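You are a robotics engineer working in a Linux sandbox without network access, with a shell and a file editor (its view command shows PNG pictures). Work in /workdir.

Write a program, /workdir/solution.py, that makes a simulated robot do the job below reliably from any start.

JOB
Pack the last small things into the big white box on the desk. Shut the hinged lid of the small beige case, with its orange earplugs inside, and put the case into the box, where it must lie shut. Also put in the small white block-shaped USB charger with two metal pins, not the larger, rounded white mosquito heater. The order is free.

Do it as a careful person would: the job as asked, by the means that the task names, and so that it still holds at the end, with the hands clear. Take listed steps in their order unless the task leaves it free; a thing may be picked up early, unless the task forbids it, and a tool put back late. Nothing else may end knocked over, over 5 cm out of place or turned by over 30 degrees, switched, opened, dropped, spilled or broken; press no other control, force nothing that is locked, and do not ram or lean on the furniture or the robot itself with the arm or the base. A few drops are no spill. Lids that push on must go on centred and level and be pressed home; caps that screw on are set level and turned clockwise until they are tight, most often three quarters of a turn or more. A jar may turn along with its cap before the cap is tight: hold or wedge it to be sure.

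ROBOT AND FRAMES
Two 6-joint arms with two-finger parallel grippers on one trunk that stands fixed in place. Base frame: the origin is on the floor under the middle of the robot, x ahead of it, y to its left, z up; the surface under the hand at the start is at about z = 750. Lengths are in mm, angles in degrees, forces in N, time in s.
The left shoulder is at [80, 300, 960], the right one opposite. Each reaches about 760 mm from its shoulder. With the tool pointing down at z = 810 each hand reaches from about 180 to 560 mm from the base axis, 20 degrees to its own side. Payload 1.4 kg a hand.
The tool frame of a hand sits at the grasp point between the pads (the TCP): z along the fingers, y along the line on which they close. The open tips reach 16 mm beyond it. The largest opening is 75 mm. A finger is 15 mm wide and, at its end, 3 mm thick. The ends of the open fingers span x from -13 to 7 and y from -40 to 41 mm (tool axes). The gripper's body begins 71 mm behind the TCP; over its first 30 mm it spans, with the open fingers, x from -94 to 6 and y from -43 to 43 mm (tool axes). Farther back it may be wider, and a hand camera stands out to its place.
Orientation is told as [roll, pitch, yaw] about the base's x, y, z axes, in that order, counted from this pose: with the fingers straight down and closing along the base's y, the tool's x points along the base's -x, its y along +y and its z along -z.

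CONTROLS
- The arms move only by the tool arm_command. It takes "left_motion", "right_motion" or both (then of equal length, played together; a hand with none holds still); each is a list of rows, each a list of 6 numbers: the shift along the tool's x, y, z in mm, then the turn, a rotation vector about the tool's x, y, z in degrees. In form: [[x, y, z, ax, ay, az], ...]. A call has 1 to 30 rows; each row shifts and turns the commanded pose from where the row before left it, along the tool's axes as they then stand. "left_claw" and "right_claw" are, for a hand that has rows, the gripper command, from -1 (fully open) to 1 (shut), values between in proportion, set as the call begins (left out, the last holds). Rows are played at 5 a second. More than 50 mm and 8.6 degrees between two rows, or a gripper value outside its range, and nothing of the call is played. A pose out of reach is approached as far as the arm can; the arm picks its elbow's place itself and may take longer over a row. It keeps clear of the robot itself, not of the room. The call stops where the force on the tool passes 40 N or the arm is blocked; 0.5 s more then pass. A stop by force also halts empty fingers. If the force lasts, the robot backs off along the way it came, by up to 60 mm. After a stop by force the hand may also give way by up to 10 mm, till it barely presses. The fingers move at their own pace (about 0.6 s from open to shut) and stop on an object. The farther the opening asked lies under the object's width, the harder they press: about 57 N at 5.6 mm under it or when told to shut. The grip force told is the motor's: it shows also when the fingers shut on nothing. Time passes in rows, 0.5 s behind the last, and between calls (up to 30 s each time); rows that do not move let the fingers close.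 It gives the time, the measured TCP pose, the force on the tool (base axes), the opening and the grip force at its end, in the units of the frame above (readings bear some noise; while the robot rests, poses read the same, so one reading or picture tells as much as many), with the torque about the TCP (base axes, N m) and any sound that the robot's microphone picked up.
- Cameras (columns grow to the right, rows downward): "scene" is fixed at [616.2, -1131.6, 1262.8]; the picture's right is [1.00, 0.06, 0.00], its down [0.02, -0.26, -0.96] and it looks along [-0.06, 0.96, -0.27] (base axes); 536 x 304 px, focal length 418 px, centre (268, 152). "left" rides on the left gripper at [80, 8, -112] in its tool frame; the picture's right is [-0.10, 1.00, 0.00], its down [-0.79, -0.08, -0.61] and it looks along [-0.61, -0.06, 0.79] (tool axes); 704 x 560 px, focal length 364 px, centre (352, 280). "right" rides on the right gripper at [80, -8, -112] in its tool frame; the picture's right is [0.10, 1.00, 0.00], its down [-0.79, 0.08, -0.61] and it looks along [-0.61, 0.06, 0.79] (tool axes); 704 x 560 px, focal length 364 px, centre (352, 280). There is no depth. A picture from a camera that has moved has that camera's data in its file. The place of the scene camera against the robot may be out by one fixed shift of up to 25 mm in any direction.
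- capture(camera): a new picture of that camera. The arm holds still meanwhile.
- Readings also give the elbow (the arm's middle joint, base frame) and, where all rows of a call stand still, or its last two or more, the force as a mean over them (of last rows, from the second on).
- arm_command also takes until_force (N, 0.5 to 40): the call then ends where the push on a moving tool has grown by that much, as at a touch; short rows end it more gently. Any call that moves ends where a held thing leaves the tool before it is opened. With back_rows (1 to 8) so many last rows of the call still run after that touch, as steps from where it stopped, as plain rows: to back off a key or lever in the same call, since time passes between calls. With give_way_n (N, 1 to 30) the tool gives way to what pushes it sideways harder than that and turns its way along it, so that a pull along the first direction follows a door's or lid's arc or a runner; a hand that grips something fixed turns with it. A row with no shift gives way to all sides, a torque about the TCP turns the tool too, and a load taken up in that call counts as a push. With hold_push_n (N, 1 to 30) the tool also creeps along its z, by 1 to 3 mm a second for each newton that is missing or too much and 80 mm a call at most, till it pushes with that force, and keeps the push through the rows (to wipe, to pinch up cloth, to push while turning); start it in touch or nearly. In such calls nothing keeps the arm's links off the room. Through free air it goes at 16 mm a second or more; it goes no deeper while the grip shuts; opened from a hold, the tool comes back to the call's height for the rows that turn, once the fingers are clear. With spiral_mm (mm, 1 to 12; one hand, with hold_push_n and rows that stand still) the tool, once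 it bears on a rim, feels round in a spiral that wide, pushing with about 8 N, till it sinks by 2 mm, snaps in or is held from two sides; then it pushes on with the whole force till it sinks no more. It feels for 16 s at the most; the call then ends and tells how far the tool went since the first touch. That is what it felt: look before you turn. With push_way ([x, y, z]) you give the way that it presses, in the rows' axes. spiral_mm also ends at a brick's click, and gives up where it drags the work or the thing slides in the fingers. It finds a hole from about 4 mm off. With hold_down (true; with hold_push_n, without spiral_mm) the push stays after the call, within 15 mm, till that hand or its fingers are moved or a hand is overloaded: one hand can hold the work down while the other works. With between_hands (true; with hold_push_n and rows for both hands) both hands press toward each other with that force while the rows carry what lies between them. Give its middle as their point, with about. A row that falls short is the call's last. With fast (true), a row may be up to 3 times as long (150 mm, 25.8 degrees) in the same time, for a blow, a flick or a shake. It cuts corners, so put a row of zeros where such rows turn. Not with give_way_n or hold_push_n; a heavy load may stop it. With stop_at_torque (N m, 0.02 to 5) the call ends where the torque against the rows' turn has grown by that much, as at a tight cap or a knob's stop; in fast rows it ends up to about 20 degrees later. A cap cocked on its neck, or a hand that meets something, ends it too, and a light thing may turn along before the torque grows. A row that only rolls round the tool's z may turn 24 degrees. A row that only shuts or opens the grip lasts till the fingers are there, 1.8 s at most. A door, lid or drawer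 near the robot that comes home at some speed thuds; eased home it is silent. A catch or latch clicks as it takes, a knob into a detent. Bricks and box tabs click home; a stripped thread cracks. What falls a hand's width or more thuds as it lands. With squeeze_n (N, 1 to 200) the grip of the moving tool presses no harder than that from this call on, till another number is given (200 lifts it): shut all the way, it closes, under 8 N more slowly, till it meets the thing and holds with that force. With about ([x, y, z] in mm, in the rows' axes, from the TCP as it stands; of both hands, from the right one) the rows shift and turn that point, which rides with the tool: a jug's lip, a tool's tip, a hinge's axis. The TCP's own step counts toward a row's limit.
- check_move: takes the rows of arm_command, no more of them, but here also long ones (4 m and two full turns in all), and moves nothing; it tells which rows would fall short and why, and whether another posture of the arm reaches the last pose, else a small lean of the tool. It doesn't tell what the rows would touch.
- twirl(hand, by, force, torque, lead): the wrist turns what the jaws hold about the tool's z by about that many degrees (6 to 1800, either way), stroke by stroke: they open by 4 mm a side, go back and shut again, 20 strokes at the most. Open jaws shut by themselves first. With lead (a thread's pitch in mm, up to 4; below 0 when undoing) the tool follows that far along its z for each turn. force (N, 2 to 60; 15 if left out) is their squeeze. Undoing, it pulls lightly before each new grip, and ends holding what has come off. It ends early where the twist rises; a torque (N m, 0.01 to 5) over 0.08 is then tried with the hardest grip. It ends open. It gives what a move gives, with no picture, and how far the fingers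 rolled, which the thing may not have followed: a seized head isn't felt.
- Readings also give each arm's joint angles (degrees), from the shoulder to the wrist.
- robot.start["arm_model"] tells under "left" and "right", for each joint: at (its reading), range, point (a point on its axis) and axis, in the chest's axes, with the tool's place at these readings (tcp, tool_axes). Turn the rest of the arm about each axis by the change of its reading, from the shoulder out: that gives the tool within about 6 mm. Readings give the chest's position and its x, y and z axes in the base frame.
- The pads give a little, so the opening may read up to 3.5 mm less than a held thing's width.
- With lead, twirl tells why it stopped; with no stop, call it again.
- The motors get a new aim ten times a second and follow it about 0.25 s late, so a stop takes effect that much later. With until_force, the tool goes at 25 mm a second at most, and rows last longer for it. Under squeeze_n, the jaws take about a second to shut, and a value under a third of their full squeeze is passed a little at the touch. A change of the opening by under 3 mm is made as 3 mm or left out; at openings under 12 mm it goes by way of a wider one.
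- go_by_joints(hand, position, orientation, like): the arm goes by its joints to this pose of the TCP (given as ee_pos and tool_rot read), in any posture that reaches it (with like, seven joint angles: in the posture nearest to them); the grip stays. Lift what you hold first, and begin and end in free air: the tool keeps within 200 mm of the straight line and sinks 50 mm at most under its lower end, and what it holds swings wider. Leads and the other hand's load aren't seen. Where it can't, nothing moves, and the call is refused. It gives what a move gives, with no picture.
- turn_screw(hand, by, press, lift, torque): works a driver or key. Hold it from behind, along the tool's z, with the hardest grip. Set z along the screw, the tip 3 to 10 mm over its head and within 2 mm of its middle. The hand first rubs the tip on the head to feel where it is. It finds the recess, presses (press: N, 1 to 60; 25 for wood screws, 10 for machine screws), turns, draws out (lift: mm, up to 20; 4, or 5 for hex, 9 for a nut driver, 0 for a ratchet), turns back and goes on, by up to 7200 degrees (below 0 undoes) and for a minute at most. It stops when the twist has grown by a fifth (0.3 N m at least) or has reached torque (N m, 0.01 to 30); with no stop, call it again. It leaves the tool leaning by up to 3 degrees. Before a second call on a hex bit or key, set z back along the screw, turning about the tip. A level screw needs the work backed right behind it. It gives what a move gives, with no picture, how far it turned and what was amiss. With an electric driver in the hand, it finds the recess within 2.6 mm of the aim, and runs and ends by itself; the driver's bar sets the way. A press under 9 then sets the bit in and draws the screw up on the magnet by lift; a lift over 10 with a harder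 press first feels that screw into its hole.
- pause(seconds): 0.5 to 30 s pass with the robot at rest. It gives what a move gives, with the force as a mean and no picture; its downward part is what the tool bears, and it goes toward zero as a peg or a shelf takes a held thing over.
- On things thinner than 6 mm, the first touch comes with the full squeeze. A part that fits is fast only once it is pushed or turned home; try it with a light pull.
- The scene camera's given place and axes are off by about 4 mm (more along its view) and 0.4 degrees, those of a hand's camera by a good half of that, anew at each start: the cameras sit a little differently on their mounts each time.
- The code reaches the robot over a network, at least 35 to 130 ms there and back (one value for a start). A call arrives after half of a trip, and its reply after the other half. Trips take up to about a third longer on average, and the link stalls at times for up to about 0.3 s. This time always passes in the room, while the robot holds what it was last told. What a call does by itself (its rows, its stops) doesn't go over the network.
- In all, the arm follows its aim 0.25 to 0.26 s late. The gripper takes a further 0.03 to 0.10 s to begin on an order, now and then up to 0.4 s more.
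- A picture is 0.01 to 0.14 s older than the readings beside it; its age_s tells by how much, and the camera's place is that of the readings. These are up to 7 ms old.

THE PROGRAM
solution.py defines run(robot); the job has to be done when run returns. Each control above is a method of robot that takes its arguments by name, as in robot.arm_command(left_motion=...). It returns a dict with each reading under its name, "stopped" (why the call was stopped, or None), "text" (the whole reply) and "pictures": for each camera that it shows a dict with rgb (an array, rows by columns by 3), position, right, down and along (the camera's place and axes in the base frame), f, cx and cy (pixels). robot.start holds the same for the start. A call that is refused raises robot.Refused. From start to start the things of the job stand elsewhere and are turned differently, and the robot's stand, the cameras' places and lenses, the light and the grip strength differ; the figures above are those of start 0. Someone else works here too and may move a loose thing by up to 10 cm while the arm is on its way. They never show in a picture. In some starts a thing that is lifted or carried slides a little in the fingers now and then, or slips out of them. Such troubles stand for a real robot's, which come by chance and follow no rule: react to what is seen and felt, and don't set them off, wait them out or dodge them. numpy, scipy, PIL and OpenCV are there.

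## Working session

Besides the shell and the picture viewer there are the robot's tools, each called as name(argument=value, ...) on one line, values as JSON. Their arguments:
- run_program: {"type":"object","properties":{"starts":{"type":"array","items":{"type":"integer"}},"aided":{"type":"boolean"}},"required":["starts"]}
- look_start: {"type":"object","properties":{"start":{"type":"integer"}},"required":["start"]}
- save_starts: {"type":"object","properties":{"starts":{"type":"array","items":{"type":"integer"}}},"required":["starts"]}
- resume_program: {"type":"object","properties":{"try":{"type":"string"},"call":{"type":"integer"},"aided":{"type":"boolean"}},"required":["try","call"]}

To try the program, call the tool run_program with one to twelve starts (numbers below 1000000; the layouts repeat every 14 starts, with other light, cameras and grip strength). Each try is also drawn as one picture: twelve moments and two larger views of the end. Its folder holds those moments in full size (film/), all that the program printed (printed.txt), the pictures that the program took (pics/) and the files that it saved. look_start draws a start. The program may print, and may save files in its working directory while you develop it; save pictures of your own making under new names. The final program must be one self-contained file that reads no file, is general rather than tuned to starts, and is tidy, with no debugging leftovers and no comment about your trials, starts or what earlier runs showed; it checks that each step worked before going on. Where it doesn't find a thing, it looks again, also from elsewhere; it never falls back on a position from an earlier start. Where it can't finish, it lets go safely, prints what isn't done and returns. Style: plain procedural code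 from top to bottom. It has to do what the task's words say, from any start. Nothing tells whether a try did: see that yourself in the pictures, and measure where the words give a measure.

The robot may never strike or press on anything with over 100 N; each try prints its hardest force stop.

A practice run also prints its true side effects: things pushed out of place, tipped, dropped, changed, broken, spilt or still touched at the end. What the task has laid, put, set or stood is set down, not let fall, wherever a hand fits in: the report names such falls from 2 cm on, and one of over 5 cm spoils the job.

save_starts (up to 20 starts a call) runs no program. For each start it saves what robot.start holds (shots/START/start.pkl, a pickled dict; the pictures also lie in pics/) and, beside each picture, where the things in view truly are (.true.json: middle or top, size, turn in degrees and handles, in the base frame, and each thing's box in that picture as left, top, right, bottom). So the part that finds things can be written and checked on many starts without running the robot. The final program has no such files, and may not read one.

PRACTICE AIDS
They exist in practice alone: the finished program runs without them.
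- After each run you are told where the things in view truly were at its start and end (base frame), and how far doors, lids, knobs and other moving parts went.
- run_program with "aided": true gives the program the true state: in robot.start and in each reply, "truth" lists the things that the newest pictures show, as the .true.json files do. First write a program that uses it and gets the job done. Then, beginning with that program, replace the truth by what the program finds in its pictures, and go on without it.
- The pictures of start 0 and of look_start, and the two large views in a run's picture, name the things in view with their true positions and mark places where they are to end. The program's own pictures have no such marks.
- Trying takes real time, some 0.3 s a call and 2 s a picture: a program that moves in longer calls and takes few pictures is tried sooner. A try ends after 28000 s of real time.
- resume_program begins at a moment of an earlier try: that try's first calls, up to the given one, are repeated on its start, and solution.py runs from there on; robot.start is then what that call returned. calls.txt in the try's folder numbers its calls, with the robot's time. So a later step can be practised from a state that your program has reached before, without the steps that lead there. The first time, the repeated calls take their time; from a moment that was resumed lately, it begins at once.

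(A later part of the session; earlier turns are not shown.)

```bash
cd /workdir && ls && wc -l src/*.py && cat build.py && cat x5.py && cat x6.py
```

```text
base.py
build.py
data.py
dev.py
exp.py
fit0.png
fit11.png
fit13.png
fit2.png
fit3.png
fit4.png
fit5.png
fit7.png
fit9.png
fits.pkl
lg.sh
m.png
m_scene.png
mont.py
old
opt1.py
pics
pk.py
pl.sh
poses.py
runs
shots
sm.py
solution.py
src
start0
summ.py
t1.py
t10.py
t11.py
t12.py
t13.py
t14.py
t15.py
t16.py
t17.py
t18.py
t19.py
t2.py
t20.py
t21.py
t22.py
t23.py
t24.py
t25.py
t26.py
t27.py
t28.py
t29.py
t3.py
t30.py
t4.py
t5.py
t6.py
t7.py
t8.py
t9.py
things.pkl
vis.py
vis2.py
x1.py
x2.py
x3.py
x4.py
x5.py
x6.py
   34 src/debug.py
  158 src/p1_geometry.py
  240 src/p2_box.py
  166 src/p3_things.py
  276 src/p4_motion.py
  382 src/p5_task.py
 1256 total
import sys,re
from dev import source
s=source()
if len(sys.argv)>1 and sys.argv[1]=='final':
    s=''.join(l for l in s.splitlines(True) if not l.rstrip().endswith('#D'))
else:
    s+=open('/workdir/src/debug.py').read()
    for f in sys.argv[1:]: s+=open(f).read()
open('/workdir/solution.py','w').write(s)
compile(s,'solution.py','exec')

import glob
def which(robot):
    for f in glob.glob("/workdir/shots/*/start.pkl"):
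        st = pickle.load(open(f, "rb"))
        if abs(st["pictures"]["right"]["f"] - robot.start["pictures"]["right"]["f"]) < 1e-6 and np.allclose(st["pictures"]["right"]["position"], robot.start["pictures"]["right"]["position"], atol=0.5):
            return int(f.split("/")[-2])
def stage(arm, name, dx, dy, dyaw):
    global plan_grip
    real = plan_grip
    thing = examine(arm, name)
    c = on_desk(thing["state"][:3])[0]; T = turn(UP, dyaw)
    path, width = real(arm, dict(thing, state=thing["state"] + [dx, dy, dyaw, 0, 0]), True)
    p, R = true_chain(arm, path, arm["cal"])[:2]
    src, ok = solve(arm, (p - c - [dx, dy, 0]) @ T + c, T.T @ R, path)
    plan_grip = lambda *a, **k: (src, width)
    got = pick_up(arm, name, thing, True)
    plan_grip = real
    arm["way down"] = path; set_down(arm)
    log("STAGED", name, ok.all(), got)
job = main
def main(robot):
    global new_arm, sight_rim, lower_in, pick_up, push_lid
    s = which(robot); sc = SCEN[s]; print("scenario", sc)
    arms = {h: new_arm(robot, h) for h in ("left", "right")}
    if sc[0] in arms:
        a = arms[sc[0]]; survey(a)
        for mv in sc[1:]: stage(a, *mv)
        park(a)
        orig = new_arm
        def new_arm(robot, hand):
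            b = orig(robot, hand)
            for k in ("reply", "aim", "goal", "slack"): b[k] = arms[hand][k]
            return b
    elif sc[0] == "drop":
        left = dict(sc[1]); real = sight_rim
        def sight_rim(arm, spot):
            name = "case" if grip_width(arm) > 40 else "charger"
            if name in left:
                foot, h, _ = near_wall(arm); d = left.pop(name)
                q = solve(arm, foot + turn(UP, h) @ d, tool_axes(20, 41))[0]
                travel(arm, q); set_grip(arm, grip_width(arm) + 8); set_grip(arm, 0); log("DROPPED", name)
                return False
            return real(arm, spot)
    elif sc[0] == "fool":
        left = {"pick_up case": 1, "pick_up charger": 1, "lid": 1}; rp, rl = pick_up, push_lid
        def pick_up(arm, name, thing, rough=False):
            if left.pop("pick_up " + name, 0):
                thing = arm["things"][name] = dict(thing, state=thing["state"] + sc[1]); log("FOOLED")
            return rp(arm, name, thing, rough)
        def push_lid(arm, case, plan):
            if left.pop("lid", 0):
                case = arm["things"]["case"] = dict(case, state=case["state"] + sc[1]); plan = plan_lid(arm, case); log("FOOLED")
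            return rl(arm, case, plan)
    log("JOB")
    job(robot)
SCEN = {1: ("right", ("case", 88, 0, 0), ("charger", 88, 0, 0)), 3: ("left", ("case", 68, 72, 0)), 4: ("right", ("case", -60, -60, 50), ("charger", 60, 40, 35)),
        5: ("drop", {"case": (-120, 20, 110), "charger": (-40, -90, 190)}), 6: ("drop", {"case": (60, -60, 190), "charger": (60, -90, 190)}), 7: ("fool", np.array([-50, 40, 0, 0, 0.]))}
```

```bash
cd /workdir && cat src/p1_geometry.py src/p2_box.py
```

```text
"""Shut the earplug case and pack it and the USB charger into the white box.

The arm's readings are off by some degrees, so the box, whose size is known, serves as a
calibration target: every picture that shows its edges refines a model of where the hand
really is. Things are found by fitting their outlines, and moves are checked against a
sphere model of the hand before they are made. Lengths are in mm, angles in degrees.
"""
import cv2
import numpy as np
from scipy.optimize import least_squares, minimize
from scipy.spatial.transform import Rotation

DESK = 750.0
UP = np.array([0.0, 0.0, 1.0])
BOX = np.array([228.0, 303.0, 125.0])
WALL = 3.0
CONTENTS = 20.0  # about how high the things in the box lie
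HIGHEST_RELEASE = DESK + CONTENTS + 35
TRAY = (41.5, 53.5, 15.0)
LID = (41.5, 53.5, 5.5)
HINGE = np.array([21.0, 0.0, 15.0])
BLOCK = (36.0, 28.0, 26.0)
PIN_LENGTH = 16.0
SHUT = 7.0  # the lid's angle up to which it looks shut
LANES = {"case": 99.0, "charger": 42.0}  # how far from the box's side wall each is set down

JOINTS = [0, 1, 3, 4, 5, 6]
# Expected size of each calibration term: the joints' offsets, gains and bends, the
# camera's shift and turn on its mount, and the height and tilt of the stand.
CAL_SPREAD = np.r_[0.01, 3, 3, 4, 3, 4, 0.4, 1, 1, 1, 0.5, 0.3, 0.1, 0.5, 0.5, 0.4, 0.2, 0.1,
                   1.3, 1.3, 1.3, 0.2, 0.2, 0.2, 10, 1.2, 1.2]


# ---------------------------------------------------------------- geometry and kinematics

def turn(axis, degrees):
    """Rotation matrices about one unit axis."""
    a = np.radians(np.asarray(degrees, float))[..., None, None]
    x, y, z = axis
    k = np.array([[0, -z, y], [z, 0, -x], [-y, x, 0]])
    return np.eye(3) + np.sin(a) * k + (1 - np.cos(a)) * (k @ k)


def rotation(vector):
    return Rotation.from_rotvec(np.radians(vector)).as_matrix()


def rotation_vector(matrix):
    return np.degrees(Rotation.from_matrix(matrix).as_rotvec())


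def flip(matrix):
    return np.swapaxes(matrix, -1, -2)


def apply(matrix, vector):
    return (matrix @ np.asarray(vector)[..., None])[..., 0]


def wrap(angle, period=360.0):
    return (angle + period / 2) % period - period / 2


def tool_axes(heading, lean, roll=0.0):
    """Tool axes with the fingers leaning from straight down toward the heading."""
    return turn(UP, heading) @ turn((0, 1, 0), -np.asarray(lean)) @ turn((1, 0, 0), roll) @ np.diag([-1.0, 1, -1])


def on_desk(place):
    """Origin and axes of something that stands on the desk at (x, y, yaw)."""
    place = np.asarray(place, float)
    return place[..., :3] * [1, 1, 0] + DESK * UP, turn(UP, place[..., 2])


def new_arm(robot, hand):
    model = robot.start["arm_model"][hand]
    side = 1 if hand == "left" else -1
    chest = np.array(robot.start["chest position"])
    axes = np.array(model["axis"])[JOINTS]
    arm = {"robot": robot, "hand": hand, "side": side, "reply": robot.start,
           "at": np.array(model["at"])[JOINTS], "range": np.array(model["range"], float)[JOINTS],
           "points": np.array(model["point"])[JOINTS] + chest,
           "axes": axes / np.linalg.norm(axes, axis=1)[:, None],
           "tcp": np.array(model["tcp"]) + chest,
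           "tool": Rotation.from_matrix(np.array(model["tool_axes"]).T).as_matrix(),
           "middle": np.array([-20.0 * side, 45, 60, 45, 90, 0]),
           "cal": np.zeros(len(CAL_SPREAD)), "views": [], "boxes": [], "things": {}, "load": None,
           "cost": 0.0, "wood": -0.4, "clicked": False}
    arm["range"] += [2, -2]
    arm["range"][2, 0] = 28  # the elbow is never stretched straight
    arm["home"] = arm["goal"] = arm["aim"] = joints(arm)
    arm["slack"] = arm["offset"] = np.zeros(6)
    return arm


def joints(arm):
    return np.array(arm["reply"][arm["hand"] + "_joint angles"])[JOINTS]


def grip_width(arm):
    return arm["reply"][arm["hand"] + "_grip_width"]


def chain(arm, q):
    """The tool's pose as the robot reads it at joint angles q, and each joint's point and axis."""
    R = np.broadcast_to(np.eye(3), q.shape[:-1] + (3, 3))
    t = np.zeros(q.shape[:-1] + (3,))
    points, axes = [], []
    for i, (point, axis) in enumerate(zip(arm["points"], arm["axes"])):
        points.append(R @ point + t)
        axes.append(R @ axis)
        R = R @ turn(axis, q[..., i] - arm["at"][i])
        t = points[-1] - R @ point
    return R @ arm["tcp"] + t, R @ arm["tool"], np.stack(points, -2), np.stack(axes, -2)


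def true_chain(arm, q, cal):
    """The same as chain, but where the arm really is according to a calibration."""
    u = (q - arm["middle"]) / 45
    p, R, points, axes = chain(arm, q + cal[:6] + cal[6:12] * u + cal[12:18] * u * u)
    tilt = rotation([cal[25], cal[26], 0])
    pivot = np.array([500, 0, DESK])
    shift = pivot - tilt @ pivot + cal[24] * UP
    return p @ tilt.T + shift, tilt @ R, points @ tilt.T + shift, axes @ tilt.T


def hand_pose(arm):
    return true_chain(arm, joints(arm), arm["cal"])[:2]


def joint_step(arm, q, p, R, damping, spare_elbow=False):
    """How far the tool at q is from the poses (p, R), and the change of the joints that leads there.

    A nearly straight elbow can be spared, since moving it sets the whole arm swaying.
    """
    p_now, R_now, points, axes = true_chain(arm, q, arm["cal"])
    twist = rotation_vector((R @ flip(R_now)).reshape(-1, 3, 3)).reshape(p_now.shape)
    error = np.concatenate([p - p_now, 120 * np.radians(twist)], -1)
    J = np.concatenate([np.cross(axes, p_now[..., None, :] - points), 120 * axes], -1)
    if spare_elbow:
        J[2] *= np.clip((q[2] - 35) / 15, 0, 1)
    step = np.linalg.solve(J @ flip(J) + damping ** 2 * np.eye(6), J @ error[..., None])[..., 0]
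    return np.abs(error).max(-1), np.degrees(step)


def solve(arm, p, R, seed=None):
    """Joint angles that really bring the tool to the poses (p, R), and whether they do."""
    q = np.zeros(np.broadcast_shapes(np.shape(p)[:-1], np.shape(R)[:-2]) + (6,))
    q += arm["middle"] if seed is None else seed
    for _ in range(40):
        miss, step = joint_step(arm, q, p, R, 2)
        if miss.max() < 0.05:
            break
        step *= np.minimum(1, 20 / (np.abs(step).max(-1, keepdims=True) + 1e-9))
        q = np.clip(q + step, *arm["range"].T)
    return q, miss < 0.5


# ---------------------------------------------------------------- pictures

def project(view, camera, points):
    eye, axes = camera
    local = (points - eye) @ axes.T
    return local[..., :2] / np.maximum(local[..., 2:], 5) * view["f"] + view["centre"]


def sample(image, pixels):
    grid = np.clip(pixels, -9, 2000).astype(np.float32).reshape(len(pixels), -1, 2)
    return cv2.remap(image, grid, None, cv2.INTER_LINEAR, borderMode=cv2.BORDER_CONSTANT).reshape(pixels.shape[:-1])


def cover(view, camera, bodies, grow):
    """Mask of the pixels that these convex bodies take up."""
    mask = np.zeros(view["blue"].shape, np.uint8)
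    for points in bodies:
        pixels = np.clip(project(view, camera, np.array(points, float)), -5000, 5000)
        cv2.fillConvexPoly(mask, cv2.convexHull(np.int32(np.rint(pixels))), 1)
    return cv2.dilate(mask, np.ones((2 * grow + 1, 2 * grow + 1), np.uint8)) > 0


def make_view(arm, picture):
    """Colour maps of a hand camera's picture, its place on the hand, and what the hand hides."""
    p, R = chain(arm, joints(arm))[:2]
    axes = Rotation.from_matrix([picture["right"], picture["down"], picture["along"]]).as_matrix()
    rgb = cv2.GaussianBlur(picture["rgb"].astype(np.float32), (0, 0), 0.8) + 3
    view = {"q": joints(arm), "f": picture["f"], "centre": np.array([picture["cx"], picture["cy"]]) - 0.5,
            "mount": (R.T @ (picture["position"] - p), axes @ R), "rgb": rgb,
            "blue": np.log(rgb[..., 2] / rgb[..., 1]), "red": np.log(rgb[..., 0] / rgb[..., 1]),
            "light": np.log(cv2.GaussianBlur(picture["rgb"].mean(2, np.float32), (0, 0), 0.6) + 8)}
    finger = [(3, -1, 15), (3, 4, 15), (-8, -1, 15), (-8, 4, 15), (8, -1, -64), (8, 27, -64), (6, 20, -50),
              (-80, -1, -60), (-80, 27, -60)]
    bodies = [[(x, y, z) for x in (9, -90) for y in (-45, 45) for z in (-64, -100)]]
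    bodies += [[(x, s * (grip_width(arm) / 2 + y), z) for x, y, z in finger] for s in (-1, 1)]
    if arm["load"] is not None:
        bodies.append(arm["load"])
    hidden = cover(view, view["mount"], bodies, 5)
    hidden[:3] = hidden[-3:] = hidden[:, :3] = hidden[:, -3:] = True
    view["free"] = np.float32(~hidden)
    lit = ~hidden & (rgb[..., 1] > 30)
    if lit.any():
        arm["wood"] = min(arm["wood"], np.percentile(view["blue"][lit], 15))
    view["wood"] = arm["wood"]
    view["pale"] = rgb[..., 2] - np.exp(view["wood"]) * rgb[..., 1]
    return view


def cameras(arm, q, mount, cal):
    """Place and axes (rows: right, down, along) of the hand's camera at joint angles q."""
    p, R = true_chain(arm, q, cal)[:2]
    return p + apply(R, cal[18:21] + mount[0]), mount[1] @ flip(R @ rotation(cal[21:24]))


def camera_of(arm, view):
    return cameras(arm, view["q"], view["mount"], arm["cal"])


def seen_from(camera, place):
    """The camera in the frame of something that stands on the desk."""
    origin, axes = on_desk(place)
    return apply(flip(axes), camera[0] - origin), camera[1] @ axes


# ---------------------------------------------------------------- the box and the calibration

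CORNERS = np.array([[-1, -1, 0], [1, -1, 0], [1, 1, 0], [-1, 1, 0]], float)


def box_edges(eye):
    """The edges in view: the bright rim, and the steps from wood to white round the walls."""
    top = BOX[2] * UP
    foot, rim = CORNERS * BOX / 2, CORNERS * (BOX - WALL) / 2 + top
    seen = [(eye - foot[i]) @ (CORNERS[i] + CORNERS[(i + 1) % 4]) > 5 for i in range(4)]
    edges = []
    for i in range(4):
        j = (i + 1) % 4
        if eye[2] > BOX[2] + 15 or seen[i]:
            edges.append((rim[i], rim[j], True))
        if seen[i]:
            edges.append((foot[j], foot[i], False))
        if seen[i] and not seen[i - 1]:
            edges.append((foot[i], foot[i] + top, False))
        if seen[i] and not seen[j]:
            edges.append((foot[j] + top, foot[j], False))
    return edges


def trace_box(view, camera, reach):
    """Finds the box's edges within reach pixels of where the camera expects them.

    Gives rows of (point on the box, normal and offset of its line in the picture, weight),
    the summed weight of the edges found, and the most that this sum could be.
    """
    marks, score, possible = [], 0.0, 0.0
    offsets = np.linspace(-reach, reach, 41)
    first, last = np.mgrid[:41, :41]
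    for a, b, is_rim in box_edges(camera[0]):
        points = a + np.linspace(0.04, 0.96, 60)[:, None] * (b - a)
        pixels, depth = project(view, camera, points), (points - camera[0]) @ camera[1][2]
        shown = (sample(view["free"], pixels) > 0.99) & (depth > 20)
        points, pixels, depth = points[shown], pixels[shown], depth[shown]
        length = np.linalg.norm(pixels[-1] - pixels[0]) if len(pixels) >= 8 else 0
        if length < 25:
            continue
        along = (pixels[-1] - pixels[0]) / length
        normal = np.array([-along[1], along[0]])
        share = (pixels - pixels[0]) @ along / length
        grid = pixels[:, None] + offsets[:, None] * normal
        if is_rim:
            aside = (1.5 + 0.56 * WALL * view["f"] / depth)[:, None, None] * normal
            beside = np.maximum(sample(view["light"], grid + aside), sample(view["light"], grid - aside))
            response = (sample(view["light"], grid) - beside) / 0.25
        else:
            response = (sample(view["blue"], grid + 1.5 * normal) - sample(view["blue"], grid - 1.5 * normal)) / 0.5
        response = np.sqrt(np.clip(response, 0, 1) * sample(view["free"], grid))
        line = np.rint(first[..., None] * (1 - share) + last[..., None] * share).astype(int)
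        votes = response[np.arange(len(share)), line].mean(-1) - 0.02 * np.abs(first - last) * reach / length
        i, j = np.unravel_index(votes.argmax(), votes.shape)
        size = min(1, np.sqrt(len(share) / 30 * length / 120))
        possible += size
        if votes[i, j] < 0.4:
            continue
        peak = np.maximum(votes - 0.9 * votes[i, j], 0) * (np.abs(first - i) + np.abs(last - j) < 14)
        for end, index in ((0, first), (-1, last)):
            offset = (peak * offsets[index]).sum() / peak.sum()
            marks.append(np.r_[points[end], normal, pixels[end] @ normal + offset, votes[i, j] * size])
        score += votes[i, j] * size
    return np.array(marks).reshape(-1, 7), score, possible


def mark_errors(pixels, marks):
    return ((pixels * marks[:, 3:5]).sum(1) - marks[:, 5]) * marks[:, 6]


def follow_box(view, camera, box, reaches=(30, 15, 6, 3)):
    """Nudges the camera till the outline of a box near this place lies on the picture's edges."""
    eye, axes = seen_from(camera, box)
    nudge = np.zeros(6)

    def nudged(x):
        return eye + x[:3], rotation(x[3:]) @ axes

    for reach in reaches:
        marks, score, possible = trace_box(view, nudged(nudge), reach)
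        if not len(marks):
            break
        nudge = least_squares(lambda x: np.r_[2 * mark_errors(project(view, nudged(x), marks[:, :3]), marks),
                                              x / [20, 20, 20, 5, 5, 5]], nudge, loss="soft_l1", max_nfev=30).x
    miss = mark_errors(project(view, nudged(nudge), marks[:, :3]), marks)
    score -= 0.05 * np.minimum(miss ** 2, 4).sum() + 0.1 * (nudge[2] / 20) ** 2
    return {"box": np.array(box, float), "marks": marks, "score": score, "possible": possible}


def search_box(view, camera):
    """Tries the box everywhere on the desk, and traces it where its walls, foot and rim fit best."""
    def near(mask):
        distance = cv2.distanceTransform(np.uint8(~mask), cv2.DIST_L2, 3)
        return np.exp(-distance / 10) * view["free"]

    window = np.ones((7, 7), np.uint8)
    lit = (view["light"] > np.log(35)) & (view["free"] > 0)
    white = (view["blue"] > view["wood"] + 0.35) & lit
    steps = near(white & (cv2.morphologyEx(view["blue"], cv2.MORPH_GRADIENT, window) > 0.3))
    ridges = near(white & (cv2.morphologyEx(view["light"], cv2.MORPH_TOPHAT, window) > 0.12))
    white = cv2.GaussianBlur((2 * np.float32(white) - 1) * view["free"], (0, 0), 3)
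    places = np.mgrid[520:960:20, -360:361:20, -90:90:7.5].reshape(3, -1).T
    eyes, axes = seen_from(camera, places)

    def mean_at(image, points):
        local = (points - eyes[:, None]) @ flip(axes)
        return sample(image, local[..., :2] / np.maximum(local[..., 2:], 5) * view["f"] + view["centre"]).mean(1)

    merit = np.zeros(len(places))
    for a, b in zip(CORNERS, np.roll(CORNERS, -1, 0)):
        foot = np.linspace(a, b, 10) * BOX / 2
        facing = (eyes - foot[0]) @ (a + b) > 5
        merit += 0.5 * mean_at(white, foot + 60 * UP) + mean_at(ridges, foot + BOX[2] * UP)
        merit += facing * (mean_at(steps, foot) - np.maximum(mean_at(white, foot + 12 * (a + b)), -0.5) - 0.5)
    fits = []
    for _ in range(12):
        place = places[merit.argmax()]
        fits.append(follow_box(view, camera, place, (40, 30, 15, 6, 3)))
        merit[(np.abs(places[:, :2] - place[:2]).max(1) < 35) & (np.abs(wrap(places[:, 2] - place[2], 180)) < 12)] = -9
    return max(fits, key=lambda fit: fit["score"])


def calibrate(arm, views, boxes):
    """The calibration and the box's places (one for each time it was moved) that best explain the views."""
    marks = np.concatenate([view["marks"] for view in views])
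    owner = np.concatenate([[k] * len(view["marks"]) for k, view in enumerate(views)])
    q, stand = np.array([view["q"] for view in views]), [view["stand"] for view in views]
    mounts = [np.array([view["mount"][k] for view in views]) for k in (0, 1)]
    boxes, count = np.array(boxes), len(CAL_SPREAD)

    def errors(x):
        places = x[count:].reshape(-1, 3)
        eyes, axes = seen_from(cameras(arm, q, mounts, x[:count] * CAL_SPREAD), places[stand])
        local = apply(axes[owner], marks[:, :3] - eyes[owner])
        pixels = local[:, :2] / np.maximum(local[:, 2:], 5) * views[0]["f"] + views[0]["centre"]
        miss = mark_errors(pixels, marks)
        return np.r_[miss / (1 + miss ** 2 / 4) ** 0.25, x[:count], (places - boxes).ravel() / 100]

    fit = least_squares(errors, np.r_[arm["cal"] / CAL_SPREAD, boxes.ravel()], max_nfev=30, x_scale="jac")
    return fit.x[:count] * CAL_SPREAD, list(fit.x[count:].reshape(-1, 3)), fit.cost


def learn(arm, view):
    """Refines the calibration by the box's edges in a view, and notices if the box was moved."""
    camera = camera_of(arm, view)
    fit = {"score": 0, "possible": 9}
    if arm["boxes"]:
        fit = follow_box(view, camera, arm["boxes"][-1], (30, 15, 6, 3) if len(arm["views"]) < 5 else (15, 6, 3))
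    if fit["possible"] > 3 and fit["score"] < 0.7 * fit["possible"]:
        other = search_box(view, camera)
        if other["score"] > max(2.8, fit["score"] + 0.8):
            fit = other
    log("  box %.1f of %.1f" % (fit["score"], fit["possible"]))  #D
    if fit["score"] < 1.5:
        return False
    entry = {key: view[key] for key in ("q", "mount", "f", "centre")}
    entry["marks"] = fit["marks"]
    options = []
    if arm["boxes"]:
        if abs(wrap(fit["box"][2] - arm["boxes"][-1][2])) > 90:
            entry["marks"] = fit["marks"] * [-1, -1, 1, 1, 1, 1, 1]
            fit["box"][2] = wrap(fit["box"][2] + 180)
        options.append((arm["views"], arm["boxes"]))
    if fit["score"] > 2.8:
        options.append((arm["views"], arm["boxes"] + [fit["box"]]) if len(arm["views"]) > 3 else ([], [fit["box"]]))
    for views, boxes in options:
        entry["stand"] = len(boxes) - 1
        cal, boxes, cost = calibrate(arm, views + [entry], boxes)
        log("  cost %.1f -> %.1f" % (arm["cost"], cost), np.round(boxes[-1], 1), len(boxes), len(views))  #D
        if cost < arm["cost"] + 25:
            arm.update(cal=cal, boxes=boxes, cost=cost, views=views + [entry])
            return True
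    return False
```

```bash
cd /workdir && cat src/p3_things.py src/p4_motion.py
```

```text
# ---------------------------------------------------------------- the case and the charger

def rounded_block(size, corner, top, foot):
    """Points on the surface of a block that stands on the origin and has rounded edges."""
    points = []
    for radius, height, sense in ((top, size[2] - top, 1), (foot, foot, -1)):
        for rise in np.radians([0, 30, 60, 90]):
            out = max(corner - radius * (1 - np.cos(rise)), 0)
            for k, (sx, sy) in enumerate(((1, 1), (-1, 1), (-1, -1), (1, -1))):
                for a in np.radians([0, 30, 60, 90]) + k * np.pi / 2:
                    points.append([sx * (size[0] / 2 - corner) + out * np.cos(a),
                                   sy * (size[1] / 2 - corner) + out * np.sin(a),
                                   height + sense * radius * np.sin(rise)])
    return np.array(points)


TRAY_POINTS = rounded_block(TRAY, 7.5, 7, 8)
LID_POINTS = rounded_block(LID, 4, 1.5, 1.5) + [0.5, 0, TRAY[2] + 0.5] - HINGE
SIZES = {"case": (TRAY[0], TRAY[1], TRAY[2] + LID[2]), "charger": BLOCK,
         "upright charger": (BLOCK[2], BLOCK[1], BLOCK[0])}
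BLOCK_POINTS = {shape: rounded_block(SIZES[shape], 3, 3, 3) for shape in ("charger", "upright charger")}


def bodies_of(shape, state):
    """The convex parts of a thing at state (x, y, yaw, lid angle, height). The hinge is on the +x side."""
    origin, axes = on_desk(state[:3])
    if shape == "case":
        parts = [TRAY_POINTS, LID_POINTS @ turn((0, 1, 0), state[3]).T + HINGE]
    else:
        parts = [BLOCK_POINTS[shape]]
    return np.array(parts) @ axes.T + origin + state[4] * UP


def trace_thing(view, camera, shape, state, reach):
    """Finds the step from wood to pale along a thing's outline.

    Gives rows of (part, two model points, share between them, normal, offset), the number of
    outline samples that were in view, and the number of all of them.
    """
    pixels = project(view, camera, bodies_of(shape, state)).astype(np.float32)
    hulls = [cv2.convexHull(part, returnPoints=False)[:, 0] for part in pixels]
    offsets = np.arange(-reach, reach + 0.1, 0.5)
    marks, shown, whole = [np.zeros((0, 7))], 0, 0
    for k, hull in enumerate(hulls):
        corners = pixels[k, hull]
        sides = np.roll(corners, -1, 0) - corners
        lengths = np.linalg.norm(sides, axis=1) + 1e-6
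        ends = np.r_[0, np.cumsum(lengths)]
        run = np.linspace(0, ends[-1], 80, endpoint=False)
        side = np.searchsorted(ends, run, "right") - 1
        share = (run - ends[side]) / lengths[side]
        at = corners[side] + share[:, None] * sides[side]
        normal = np.c_[-sides[side, 1], sides[side, 0]] / lengths[side, None]
        outer = np.ones(len(run), bool)
        if len(hulls) > 1:
            other = pixels[1 - k, hulls[1 - k]]
            outer = np.array([cv2.pointPolygonTest(other, (float(u), float(v)), True) < -1 for u, v in at])
        usable = outer & (sample(view["clear"], at) > 0.99)
        whole, shown = whole + outer.sum(), shown + usable.sum()
        grid = at[:, None] + offsets[:, None] * normal[:, None]
        step = sample(view["pale"], grid + normal[:, None]) - sample(view["pale"], grid - normal[:, None])
        step = np.maximum(step, 0) * sample(view["clear"], grid)
        best = (step * (1 - 0.4 * (offsets / reach) ** 2)).argmax(1)
        weight = np.maximum(step - 0.6 * step[np.arange(len(best)), best][:, None], 0)
        weight = weight * (np.abs(offsets - offsets[best][:, None]) <= 2) + 1e-9
        edge = at + ((weight @ offsets) / weight.sum(1))[:, None] * normal
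        usable &= sample(view["blue"], edge + 2.5 * normal) - sample(view["blue"], edge - 2.5 * normal) > 0.12
        marks.append(np.c_[np.full(len(run), k), hull[side], np.roll(hull, -1)[side], share, normal,
                           (edge * normal).sum(1)][usable])
    return np.concatenate(marks), shown, whole


def outline_errors(view, camera, shape, state, marks):
    pixels = project(view, camera, bodies_of(shape, state))
    part, a, b = marks[:, :3].T.astype(int)
    share = marks[:, 3:4]
    return ((pixels[part, a] * (1 - share) + pixels[part, b] * share) * marks[:, 4:6]).sum(1) - marks[:, 6]


def fit_thing(view, camera, shape, start):
    """Fits a thing's outline to the picture; its score is the share of the outline that is met."""
    def errors(x):
        return np.r_[outline_errors(view, camera, shape, x, marks), (x - start) / [15, 15, 15, 30, 0.4],
                     x[3] - np.clip(x[3], -3, 118)]

    state = start
    scale = max(1.0, 0.5 * view["f"] / np.linalg.norm(on_desk(state[:3])[0] - camera[0]))
    for reach in (7, 4, 3, 2):
        marks, shown, whole = trace_thing(view, camera, shape, state, reach * scale)
        if len(marks) < 20:
            return {"shape": shape, "state": state, "score": 0.0}
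        state = least_squares(errors, state, loss="cauchy", f_scale=reach * scale / 2.5, max_nfev=12).x
    met = (np.abs(errors(state)[:len(marks)]) < scale).sum()
    return {"shape": shape, "state": state, "score": met / max(shown, 0.8 * whole) * (abs(state[4]) < 12)}


def desk_point(view, camera, pixel, height):
    ray = np.r_[(pixel - view["centre"]) / view["f"], 1] @ camera[1]
    return camera[0] + ray * (DESK + height - camera[0][2]) / min(ray[2], -1e-3)


def guess_things(view, camera, blob):
    """For each shape, the states whose silhouettes overlap a blob best."""
    rows, columns = np.nonzero(blob)
    middle = np.array([columns.mean(), rows.mean()])
    window = np.s_[max(rows.min() - 60, 0):rows.max() + 60, max(columns.min() - 60, 0):columns.max() + 60]
    corner = np.array([window[1].start, window[0].start])
    blob, clear = blob[window], view["clear"][window] > 0
    guesses = []
    for shape, lids, sweep in (("case", (0,), 180), ("case", (30, 60, 100), 360), ("charger", (0,), 180),
                               ("upright charger", (0,), 90)):
        tries = []
        for lid in lids:
            for yaw in range(0, sweep, 15):
                state = np.r_[desk_point(view, camera, middle, 13)[:2], yaw, lid, 0]
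                for _ in range(2):
                    mask = np.zeros(blob.shape, np.uint8)
                    for part in project(view, camera, bodies_of(shape, state)) - corner:
                        cv2.fillConvexPoly(mask, cv2.convexHull(np.int32(np.rint(np.clip(part, -5000, 5000)))), 1)
                    mask = (mask > 0) & clear
                    overlap = (mask & blob).sum() / (mask | blob).sum()
                    if mask.any():
                        centroid = np.argwhere(mask).mean(0)[::-1] + corner
                        state[:2] += (desk_point(view, camera, middle, 13) - desk_point(view, camera, centroid, 13))[:2]
                tries.append((overlap, state))
        tries.sort(key=lambda item: -item[0])
        guesses += [(overlap, shape, state) for overlap, state in tries[:3] if overlap > 0.55]
    return guesses


def find_things(arm, view):
    """The case and the charger, as far as this view shows them on the desk outside the box."""
    camera = camera_of(arm, view)
    origin, axes = on_desk(arm["boxes"][-1])
    box = np.concatenate([CORNERS * BOX / 2, CORNERS * BOX / 2 + BOX[2] * UP])
    box = np.linspace(box[:, None], box[None], 9).reshape(-1, 3) @ axes.T + origin
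    box = box[(box - camera[0]) @ camera[1][2] > 20]
    view["clear"] = view["free"] * ~cover(view, camera, [box] if len(box) else [], 4)
    blue = np.where((view["clear"] > 0) & (view["rgb"][..., 1] > 18), view["blue"], view["wood"])
    blue = cv2.GaussianBlur(np.float32(np.maximum(blue, view["wood"])), (0, 0), 1)
    pale = np.uint8(cv2.morphologyEx(blue, cv2.MORPH_TOPHAT, np.ones((141, 141), np.uint8)) > 0.27)
    pale = cv2.morphologyEx(pale, cv2.MORPH_OPEN, np.ones((3, 3), np.uint8))
    pale = cv2.morphologyEx(pale, cv2.MORPH_CLOSE, cv2.getStructuringElement(cv2.MORPH_ELLIPSE, (9, 9)))
    found = {}
    for contour in cv2.findContours(pale, cv2.RETR_EXTERNAL, cv2.CHAIN_APPROX_NONE)[0]:
        point = desk_point(view, camera, contour[:, 0].mean(0), 13)
        depth = (point - camera[0]) @ camera[1][2]
        if not (200 < point[0] < 800 and abs(point[1]) < 550
                and 450 < cv2.contourArea(contour) * (depth / view["f"]) ** 2 < 7000):
            continue
        blob = cv2.drawContours(np.zeros_like(pale), [contour], 0, 1, -1)
        around = cv2.dilate(blob, np.ones((11, 11), np.uint8)) > blob
        on_wood = (view["clear"][around] > 0) & (view["blue"][around] < view["wood"] + 0.35)
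        if on_wood.mean() < 0.72:
            continue
        fits = [dict(fit_thing(view, camera, shape, state), overlap=overlap)
                for overlap, shape, state in guess_things(view, camera, blob > 0)]
        log("  blob", np.round(point[:2]), [(f["shape"][:4], round(float(f["overlap"]), 2), round(float(f["score"]), 2)) for f in sorted(fits, key=lambda f: -f["score"])[:4]])  #D
        if fits:
            best = max(fits, key=lambda fit: fit["score"] + 0.5 * fit["overlap"])
            name = best["shape"].split()[-1]
            if best["score"] > max(0.6, found.get(name, {}).get("score", 0)):
                found[name] = best
    return found


# ---------------------------------------------------------------- moving

FRICTION = np.array([0.12, 0.8, 0.35, 0.25, 0.25, 0.25])  # how far each joint trails its aim
STAND = (180, 830)  # the front and the top of the robot's own foot
FINGERTIP = np.array([-2.0, 0.0, 11.0])
PAD = np.array([-2.0, 0.0, 7.0])
BODY_SPHERES = ([(-44, 0, z, 29) for z in range(-100, -200, -8)]
                + [(x, y, z, 4) for x in (2, -20, -44, -68, -90) for y in np.linspace(-39, 39, 7) for z in (-70, -81)])


def spheres_of(arm, width):
    """Spheres (x, y, z, radius) in the tool frame that cover the hand, its camera and its load."""
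    spheres = list(BODY_SPHERES)
    for side in (-1, 1):
        for t in np.linspace(0, 1, 7):
            spheres += [(-2 - back * t, side * (width / 2 + 12 * t), 11 - 70 * t, 5 + 6 * t) for back in (2, 55)]
    spheres += [(x, arm["side"] * (x + 44) / 15.5, -124, 4) for x in range(-15, 80, 3)]
    spheres.append((86, arm["side"] * 8, -120, 17))
    if arm["load"] is not None:
        spheres += [(*point, 4) for point in arm["load"]]
    return np.array(spheres, float)


def to_box(arm, points):
    origin, axes = on_desk(arm["boxes"][-1])
    return (points - origin) @ axes


def wall_distance(arm, points):
    local = to_box(arm, points)
    beyond = np.abs(local[..., :2]) - (BOX[:2] - WALL) / 2
    aside = np.linalg.norm(np.maximum(beyond, 0), axis=-1) + np.minimum(beyond.max(-1), 0)
    return np.hypot(np.maximum(np.abs(aside) - WALL / 2, 0), np.maximum(local[..., 2] - BOX[2], 0))


def sphere_gaps(arm, q, width, ignore=None):
    """How far each sphere of the arm stays from the box's walls and the things; the desk counts as 12 mm lower."""
    p, R, points = true_chain(arm, q, arm["cal"])[:3]
    spheres = spheres_of(arm, width)
    forearm = [points[..., 2, :] * (1 - t) + points[..., 3, :] * t for t in (0.4, 0.6, 0.8, 1.0)]
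    centres = np.concatenate([p[..., None, :] + spheres[:, :3] @ flip(R), np.stack(forearm + [points[..., 4, :]], -2)], -2)
    distance = np.minimum(centres[..., 2] - DESK + 12, np.maximum(centres[..., 0] - STAND[0], centres[..., 2] - STAND[1]))
    if arm["boxes"]:
        distance = np.minimum(distance, wall_distance(arm, centres))
    for name, thing in arm["things"].items():
        if name != ignore:
            body = bodies_of(thing["shape"], thing["state"]).reshape(-1, 3)
            aside = np.linalg.norm(centres[..., :2] - body[:, :2].mean(0), axis=-1) - 38
            distance = np.minimum(distance, np.hypot(np.maximum(aside, 0),
                                                     np.maximum(centres[..., 2] - body[:, 2].max(), 0)))
    return distance - np.r_[spheres[:, 3], [38] * 5]


def clearance(arm, q, width, ignore=None):
    return sphere_gaps(arm, q, width, ignore).min(-1)


def take_reply(arm, reply):
    """Notes a reply. After a stop the robot's commanded pose is the measured one.

    An arm that is too straight overrates forces, so after such a stop the elbow is kept more bent.
    """
    arm["reply"] = reply
    arm["clicked"] |= "click" in str(reply.get("heard"))
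    trace(arm)  #D
    if reply["stopped"]:
        arm["goal"] = arm["aim"] = joints(arm)
        arm["slack"] = arm["offset"] = np.zeros(6)
        if arm["goal"][2] < 38 and "force" in reply["stopped"]:
            arm["range"][2, 0] = min(arm["range"][2, 0] + 4, 40)
    return not reply["stopped"]


def command(arm, rows, width=None, **options):
    options[arm["hand"] + "_motion"] = rows
    if width is not None:
        options[arm["hand"] + "_claw"] = float(np.clip(1 - width / 37.5, -1, 1))
    return take_reply(arm, arm["robot"].arm_command(**options))


def set_grip(arm, width, **options):
    return command(arm, [[0.0] * 6] * 4, width, **options)


def rest(arm, seconds):
    return take_reply(arm, {**arm["reply"], **arm["robot"].pause(seconds=seconds)})


def send(arm, waypoints, width=None, step=30.0, still=1):
    """Leads the commanded pose through joint angles. False if the robot stopped on the way.

    A nearly straight elbow is moved slowly, as the hand strays from its readings otherwise.
    """
    aims = [arm["aim"]]
    for aim in np.clip(waypoints, *(arm["range"] + [-1.8, 1.8]).T):
        fine = np.linspace(aims[-1], aim, 80)
        p, R = chain(arm, fine)[:2]
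        change = np.abs(fine[1] - fine[0])
        need = np.max([np.linalg.norm(np.diff(p, axis=0), axis=1) / step,
                       np.linalg.norm(rotation_vector(flip(R[:-1]) @ R[1:]), axis=1) / 7,
                       np.maximum(change.max() / 7, change[2] / np.interp(fine[1:, 2], [40, 52], [0.7, 7]))], 0)
        need = np.r_[0, np.cumsum(need + 1e-9)]
        shares = np.interp(np.linspace(0, need[-1], int(need[-1]) + 2)[1:], need, np.linspace(0, 1, 80))
        aims += list(fine[0] + np.outer(shares, aim - fine[0]))
    p, R = chain(arm, np.array(aims))[:2]
    rows = np.c_[apply(flip(R[:-1]), np.diff(p, axis=0)), rotation_vector(flip(R[:-1]) @ R[1:])]
    rows = rows.tolist() + [[0.0] * 6] * still
    arm["aim"] = aims[-1]
    return all(command(arm, rows[first:first + 30], width) for first in range(0, len(rows), 30))


def play(arm, path, **options):
    """Moves through joint angles, with each joint aimed ahead by what its friction holds it back."""
    anchor, aims = arm["goal"], []
    for q in path:
        moving = np.abs(q - anchor) > 0.15
        arm["slack"] = np.where(moving, np.sign(q - anchor), arm["slack"])
        anchor = np.where(moving, q, anchor)
        aims.append(q + arm["offset"] + FRICTION * arm["slack"])
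    arm["goal"] = path[-1]
    return send(arm, aims, **options)


def settle(arm, tolerance=2.5):
    """Makes up, in free air, for what the soft joints fell short of their goal. Tells whether they got near."""
    p, R = true_chain(arm, arm["goal"], arm["cal"])[:2]
    for attempt in range(5):
        miss, step = joint_step(arm, joints(arm), p, R, 30, spare_elbow=True)
        log("  settle", np.round(hand_pose(arm)[0] - p, 1), np.round(miss, 1), np.round(step, 1), arm["slack"], np.round(arm["offset"], 1))  #D
        if miss < tolerance + 0.3 * attempt or attempt == 4:
            break
        reverses = (np.abs(step) > 0.15) & (step * arm["slack"] <= 0)
        aim = arm["aim"] + step + reverses * np.sign(step) * FRICTION * [1, 1.2, 0.5, 0.5, 0.5, 0.5]
        arm["slack"] = np.where(reverses, np.sign(step), arm["slack"])
        arm["offset"] = aim - arm["goal"] - FRICTION * arm["slack"]
        if not send(arm, np.linspace(arm["aim"], aim, 3)[1:]):
            return False
    return miss < tolerance + 3.5


def follow(arm, path, step=10.0):
    """Moves through joint angles one at a time, each time making up for half of the last miss."""
    for q in path:
        if not play(arm, [q], step=step):
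            return False
        p, R = true_chain(arm, q, arm["cal"])[:2]
        arm["offset"] = arm["offset"] + 0.5 * joint_step(arm, joints(arm), p, R, 30, spare_elbow=True)[1]
        log("  follow", np.round(hand_pose(arm)[0] - true_chain(arm, q, arm["cal"])[0], 1), np.round(arm["offset"], 1))  #D
    return True


def travel(arm, goal, width=None, ignore=None):
    """Goes to joint angles by way of a hop that is high enough to clear the box and the things."""
    start, best = joints(arm), (-np.inf, None)
    widest = max(grip_width(arm), width or 0)
    for hop in (0, 3, 6, 10, 15, 22):
        corners = np.array([start, start - [0, hop, 0, 0, 0, 0], goal - [0, hop, 0, 0, 0, 0], goal])
        path = np.concatenate([np.linspace(a, b, int(np.abs(b - a).max()) + 2) for a, b in zip(corners, corners[1:])])
        gaps = clearance(arm, path, widest, ignore)
        run = np.r_[0, np.cumsum(np.linalg.norm(np.diff(chain(arm, path)[0], axis=0), axis=1))]
        wanted = np.minimum(np.minimum(gaps[0] + 0.2 * run, gaps[-1] + 0.2 * (run[-1] - run)) - 3, 30)
        best = max(best, ((gaps - wanted).min(), corners, gaps.min()), key=lambda option: option[0])
        if best[0] >= 0:
            break
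    log(" travel hop", hop, np.round(best[0]), np.round(best[2]), np.round(true_chain(arm, goal, arm["cal"])[0]))  #D
    if best[0] < 0 and best[2] < 3:
        return False
    expected = start + FRICTION * arm["slack"]
    if joint_step(arm, expected, *true_chain(arm, arm["aim"], arm["cal"])[:2], 2)[0] > 9:
        log(" REBASE", np.round(arm["aim"] - expected, 1))  #D
        arm["aim"] = expected
    arm["offset"] = np.zeros(6)
    corners = best[1] if np.any(best[1][1] != start) else best[1][[0, 3]]
    easing = [goal + (corners[-2] - goal) * min(share, limit / (np.abs(corners[-2] - goal).max() + 1e-6))
              for share, limit in ((0.3, 3.0), (0.1, 1.0))]
    return play(arm, list(corners[1:-1]) + easing + [goal], width=width,
                step=40.0 if arm["load"] is None else 30.0, still=2)


def lift_clear(arm, height=60.0):
    """Raises the hand straight up."""
    p, R = hand_pose(arm)
    path, reached = solve(arm, p + np.linspace(0, height, 5)[1:, None] * UP, R, joints(arm))
    return play(arm, path if reached.all() else [joints(arm) - [0, height / 9, 0, 0, 0, 0]], step=20.0)


# ---------------------------------------------------------------- looking

# Places of the right hand (x, y, z, heading, lean, roll) that show the desk from different sides.
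SURVEY = [(450, -120, 1000, 0, 32, 0), (440, 10, 990, -5, 32, 0), (500, -60, 990, -50, 15, 25),
          (500, -90, 980, 0, 41, 0), (480, -200, 990, 85, 0, -25), (450, -300, 990, 35, 30, 0),
          (400, -220, 1000, 15, 20, 0)]
SEARCH = [(380, -100, 980, 15, 10, 0), (380, 50, 970, 30, 20, 0), (440, 20, 970, 65, 25, 0),
          (380, -330, 980, -15, 10, 0), (300, -150, 960, 0, 0, 0)]


def look(arm):
    """Takes a picture, learns from the box in it, and notes the things that it shows."""
    view = make_view(arm, arm["robot"].capture(camera=arm["hand"])["pictures"][arm["hand"]])
    view["box seen"] = learn(arm, view)
    view["things"] = find_things(arm, view) if arm["boxes"] else {}
    arm["things"].update(view["things"])
    trace_view(arm, view)  #D
    return view


def look_from(arm, place):
    x, y, z, heading, lean, roll = np.multiply(place, [1, -arm["side"], 1, -arm["side"], 1, -arm["side"]])
    q, reached = solve(arm, np.array([x, y, z], float), tool_axes(heading, lean, roll))
    if reached and clearance(arm, q, 75) > 30 and travel(arm, q, 0 if arm["load"] is None else None):
        look(arm)


def survey(arm):
    """Looks at the desk from all sides, until enough views of the box agree."""
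    arm["mount"] = make_view(arm, arm["robot"].start["pictures"][arm["hand"]])["mount"]
    for count, place in enumerate(SURVEY + SEARCH + SURVEY):
        if count >= len(SURVEY) and len(arm["views"]) >= 5:
            break
        look_from(arm, place)
    return len(arm["views"]) >= 5


def bearing(arm, point):
    """The heading from the shoulder to a point."""
    return np.degrees(np.arctan2(*(point[:2] - arm["points"][0, :2])[::-1]))


def aim_camera(arm, target, distance, heading, lean=20):
    """Joint angles that show the target clear of the fingers and the walls, near the wished heading."""
    headings, leans, rolls, spans, asides = np.array(np.meshgrid(
        np.arange(-135, 136, 15), [0, 10, 20, 30, 40], [-42, -20, 0, 20, 42], [1, 1.3], [-0.4, 0, 0.4])).reshape(5, -1)
    R = tool_axes(headings, leans, rolls)
    rays = np.c_[asides, np.full(len(R), -0.45), np.ones(len(R))] @ arm["mount"][1]
    eyes = target - distance * spans[:, None] * apply(R, rays / np.linalg.norm(rays, axis=1)[:, None])
    sight = wall_distance(arm, np.linspace(target, eyes, 25)).min(0)
    cost = (np.abs(wrap(headings - heading)) / 30 + np.abs(leans - lean) / 20 + np.abs(rolls) / 18 + 3 * spans
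            + 3 * np.abs(asides) + np.maximum(40 - sight, 0) / 4)
    order = [k for k in cost.argsort() if sight[k] > 10]
    for first in range(0, len(order), 200):
        batch = order[first:first + 200]
        q, reached = solve(arm, eyes[batch] - R[batch] @ arm["mount"][0], R[batch])
        usable = reached & (clearance(arm, q, 40) > 20)
        if usable.any():
            return q[usable.argmax()]
    return None


def look_at(arm, target, distance, heading, lean=20):
    q = aim_camera(arm, target, distance, heading, lean)
    return look(arm) if q is not None and travel(arm, q, 0) else None


def examine(arm, name, heading=None):
    """A fresh, close look at a thing; where it is gone, the desk is searched for it."""
    places = list(SEARCH + SURVEY)
    for attempt in range(8):
        while name not in arm["things"] and places:
            look_from(arm, places.pop(0))
        if name not in arm["things"]:
            return None
        known = arm["things"][name]
        target = np.r_[known["state"][:2], DESK + 15]
        wish = bearing(arm, target) if heading is None else heading
        for distance, aside in ((215, 0), (330, 0), (300, 60), (300, -60)):
            view = look_at(arm, target, distance, wish + aside + 20 * attempt * (-1) ** attempt, 15)
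            if view and name in view["things"]:
                thing = view["things"][name]
                if np.linalg.norm(thing["state"][:2] - target[:2]) < 30:
                    return thing
                break
        else:
            del arm["things"][name]
    return None
```

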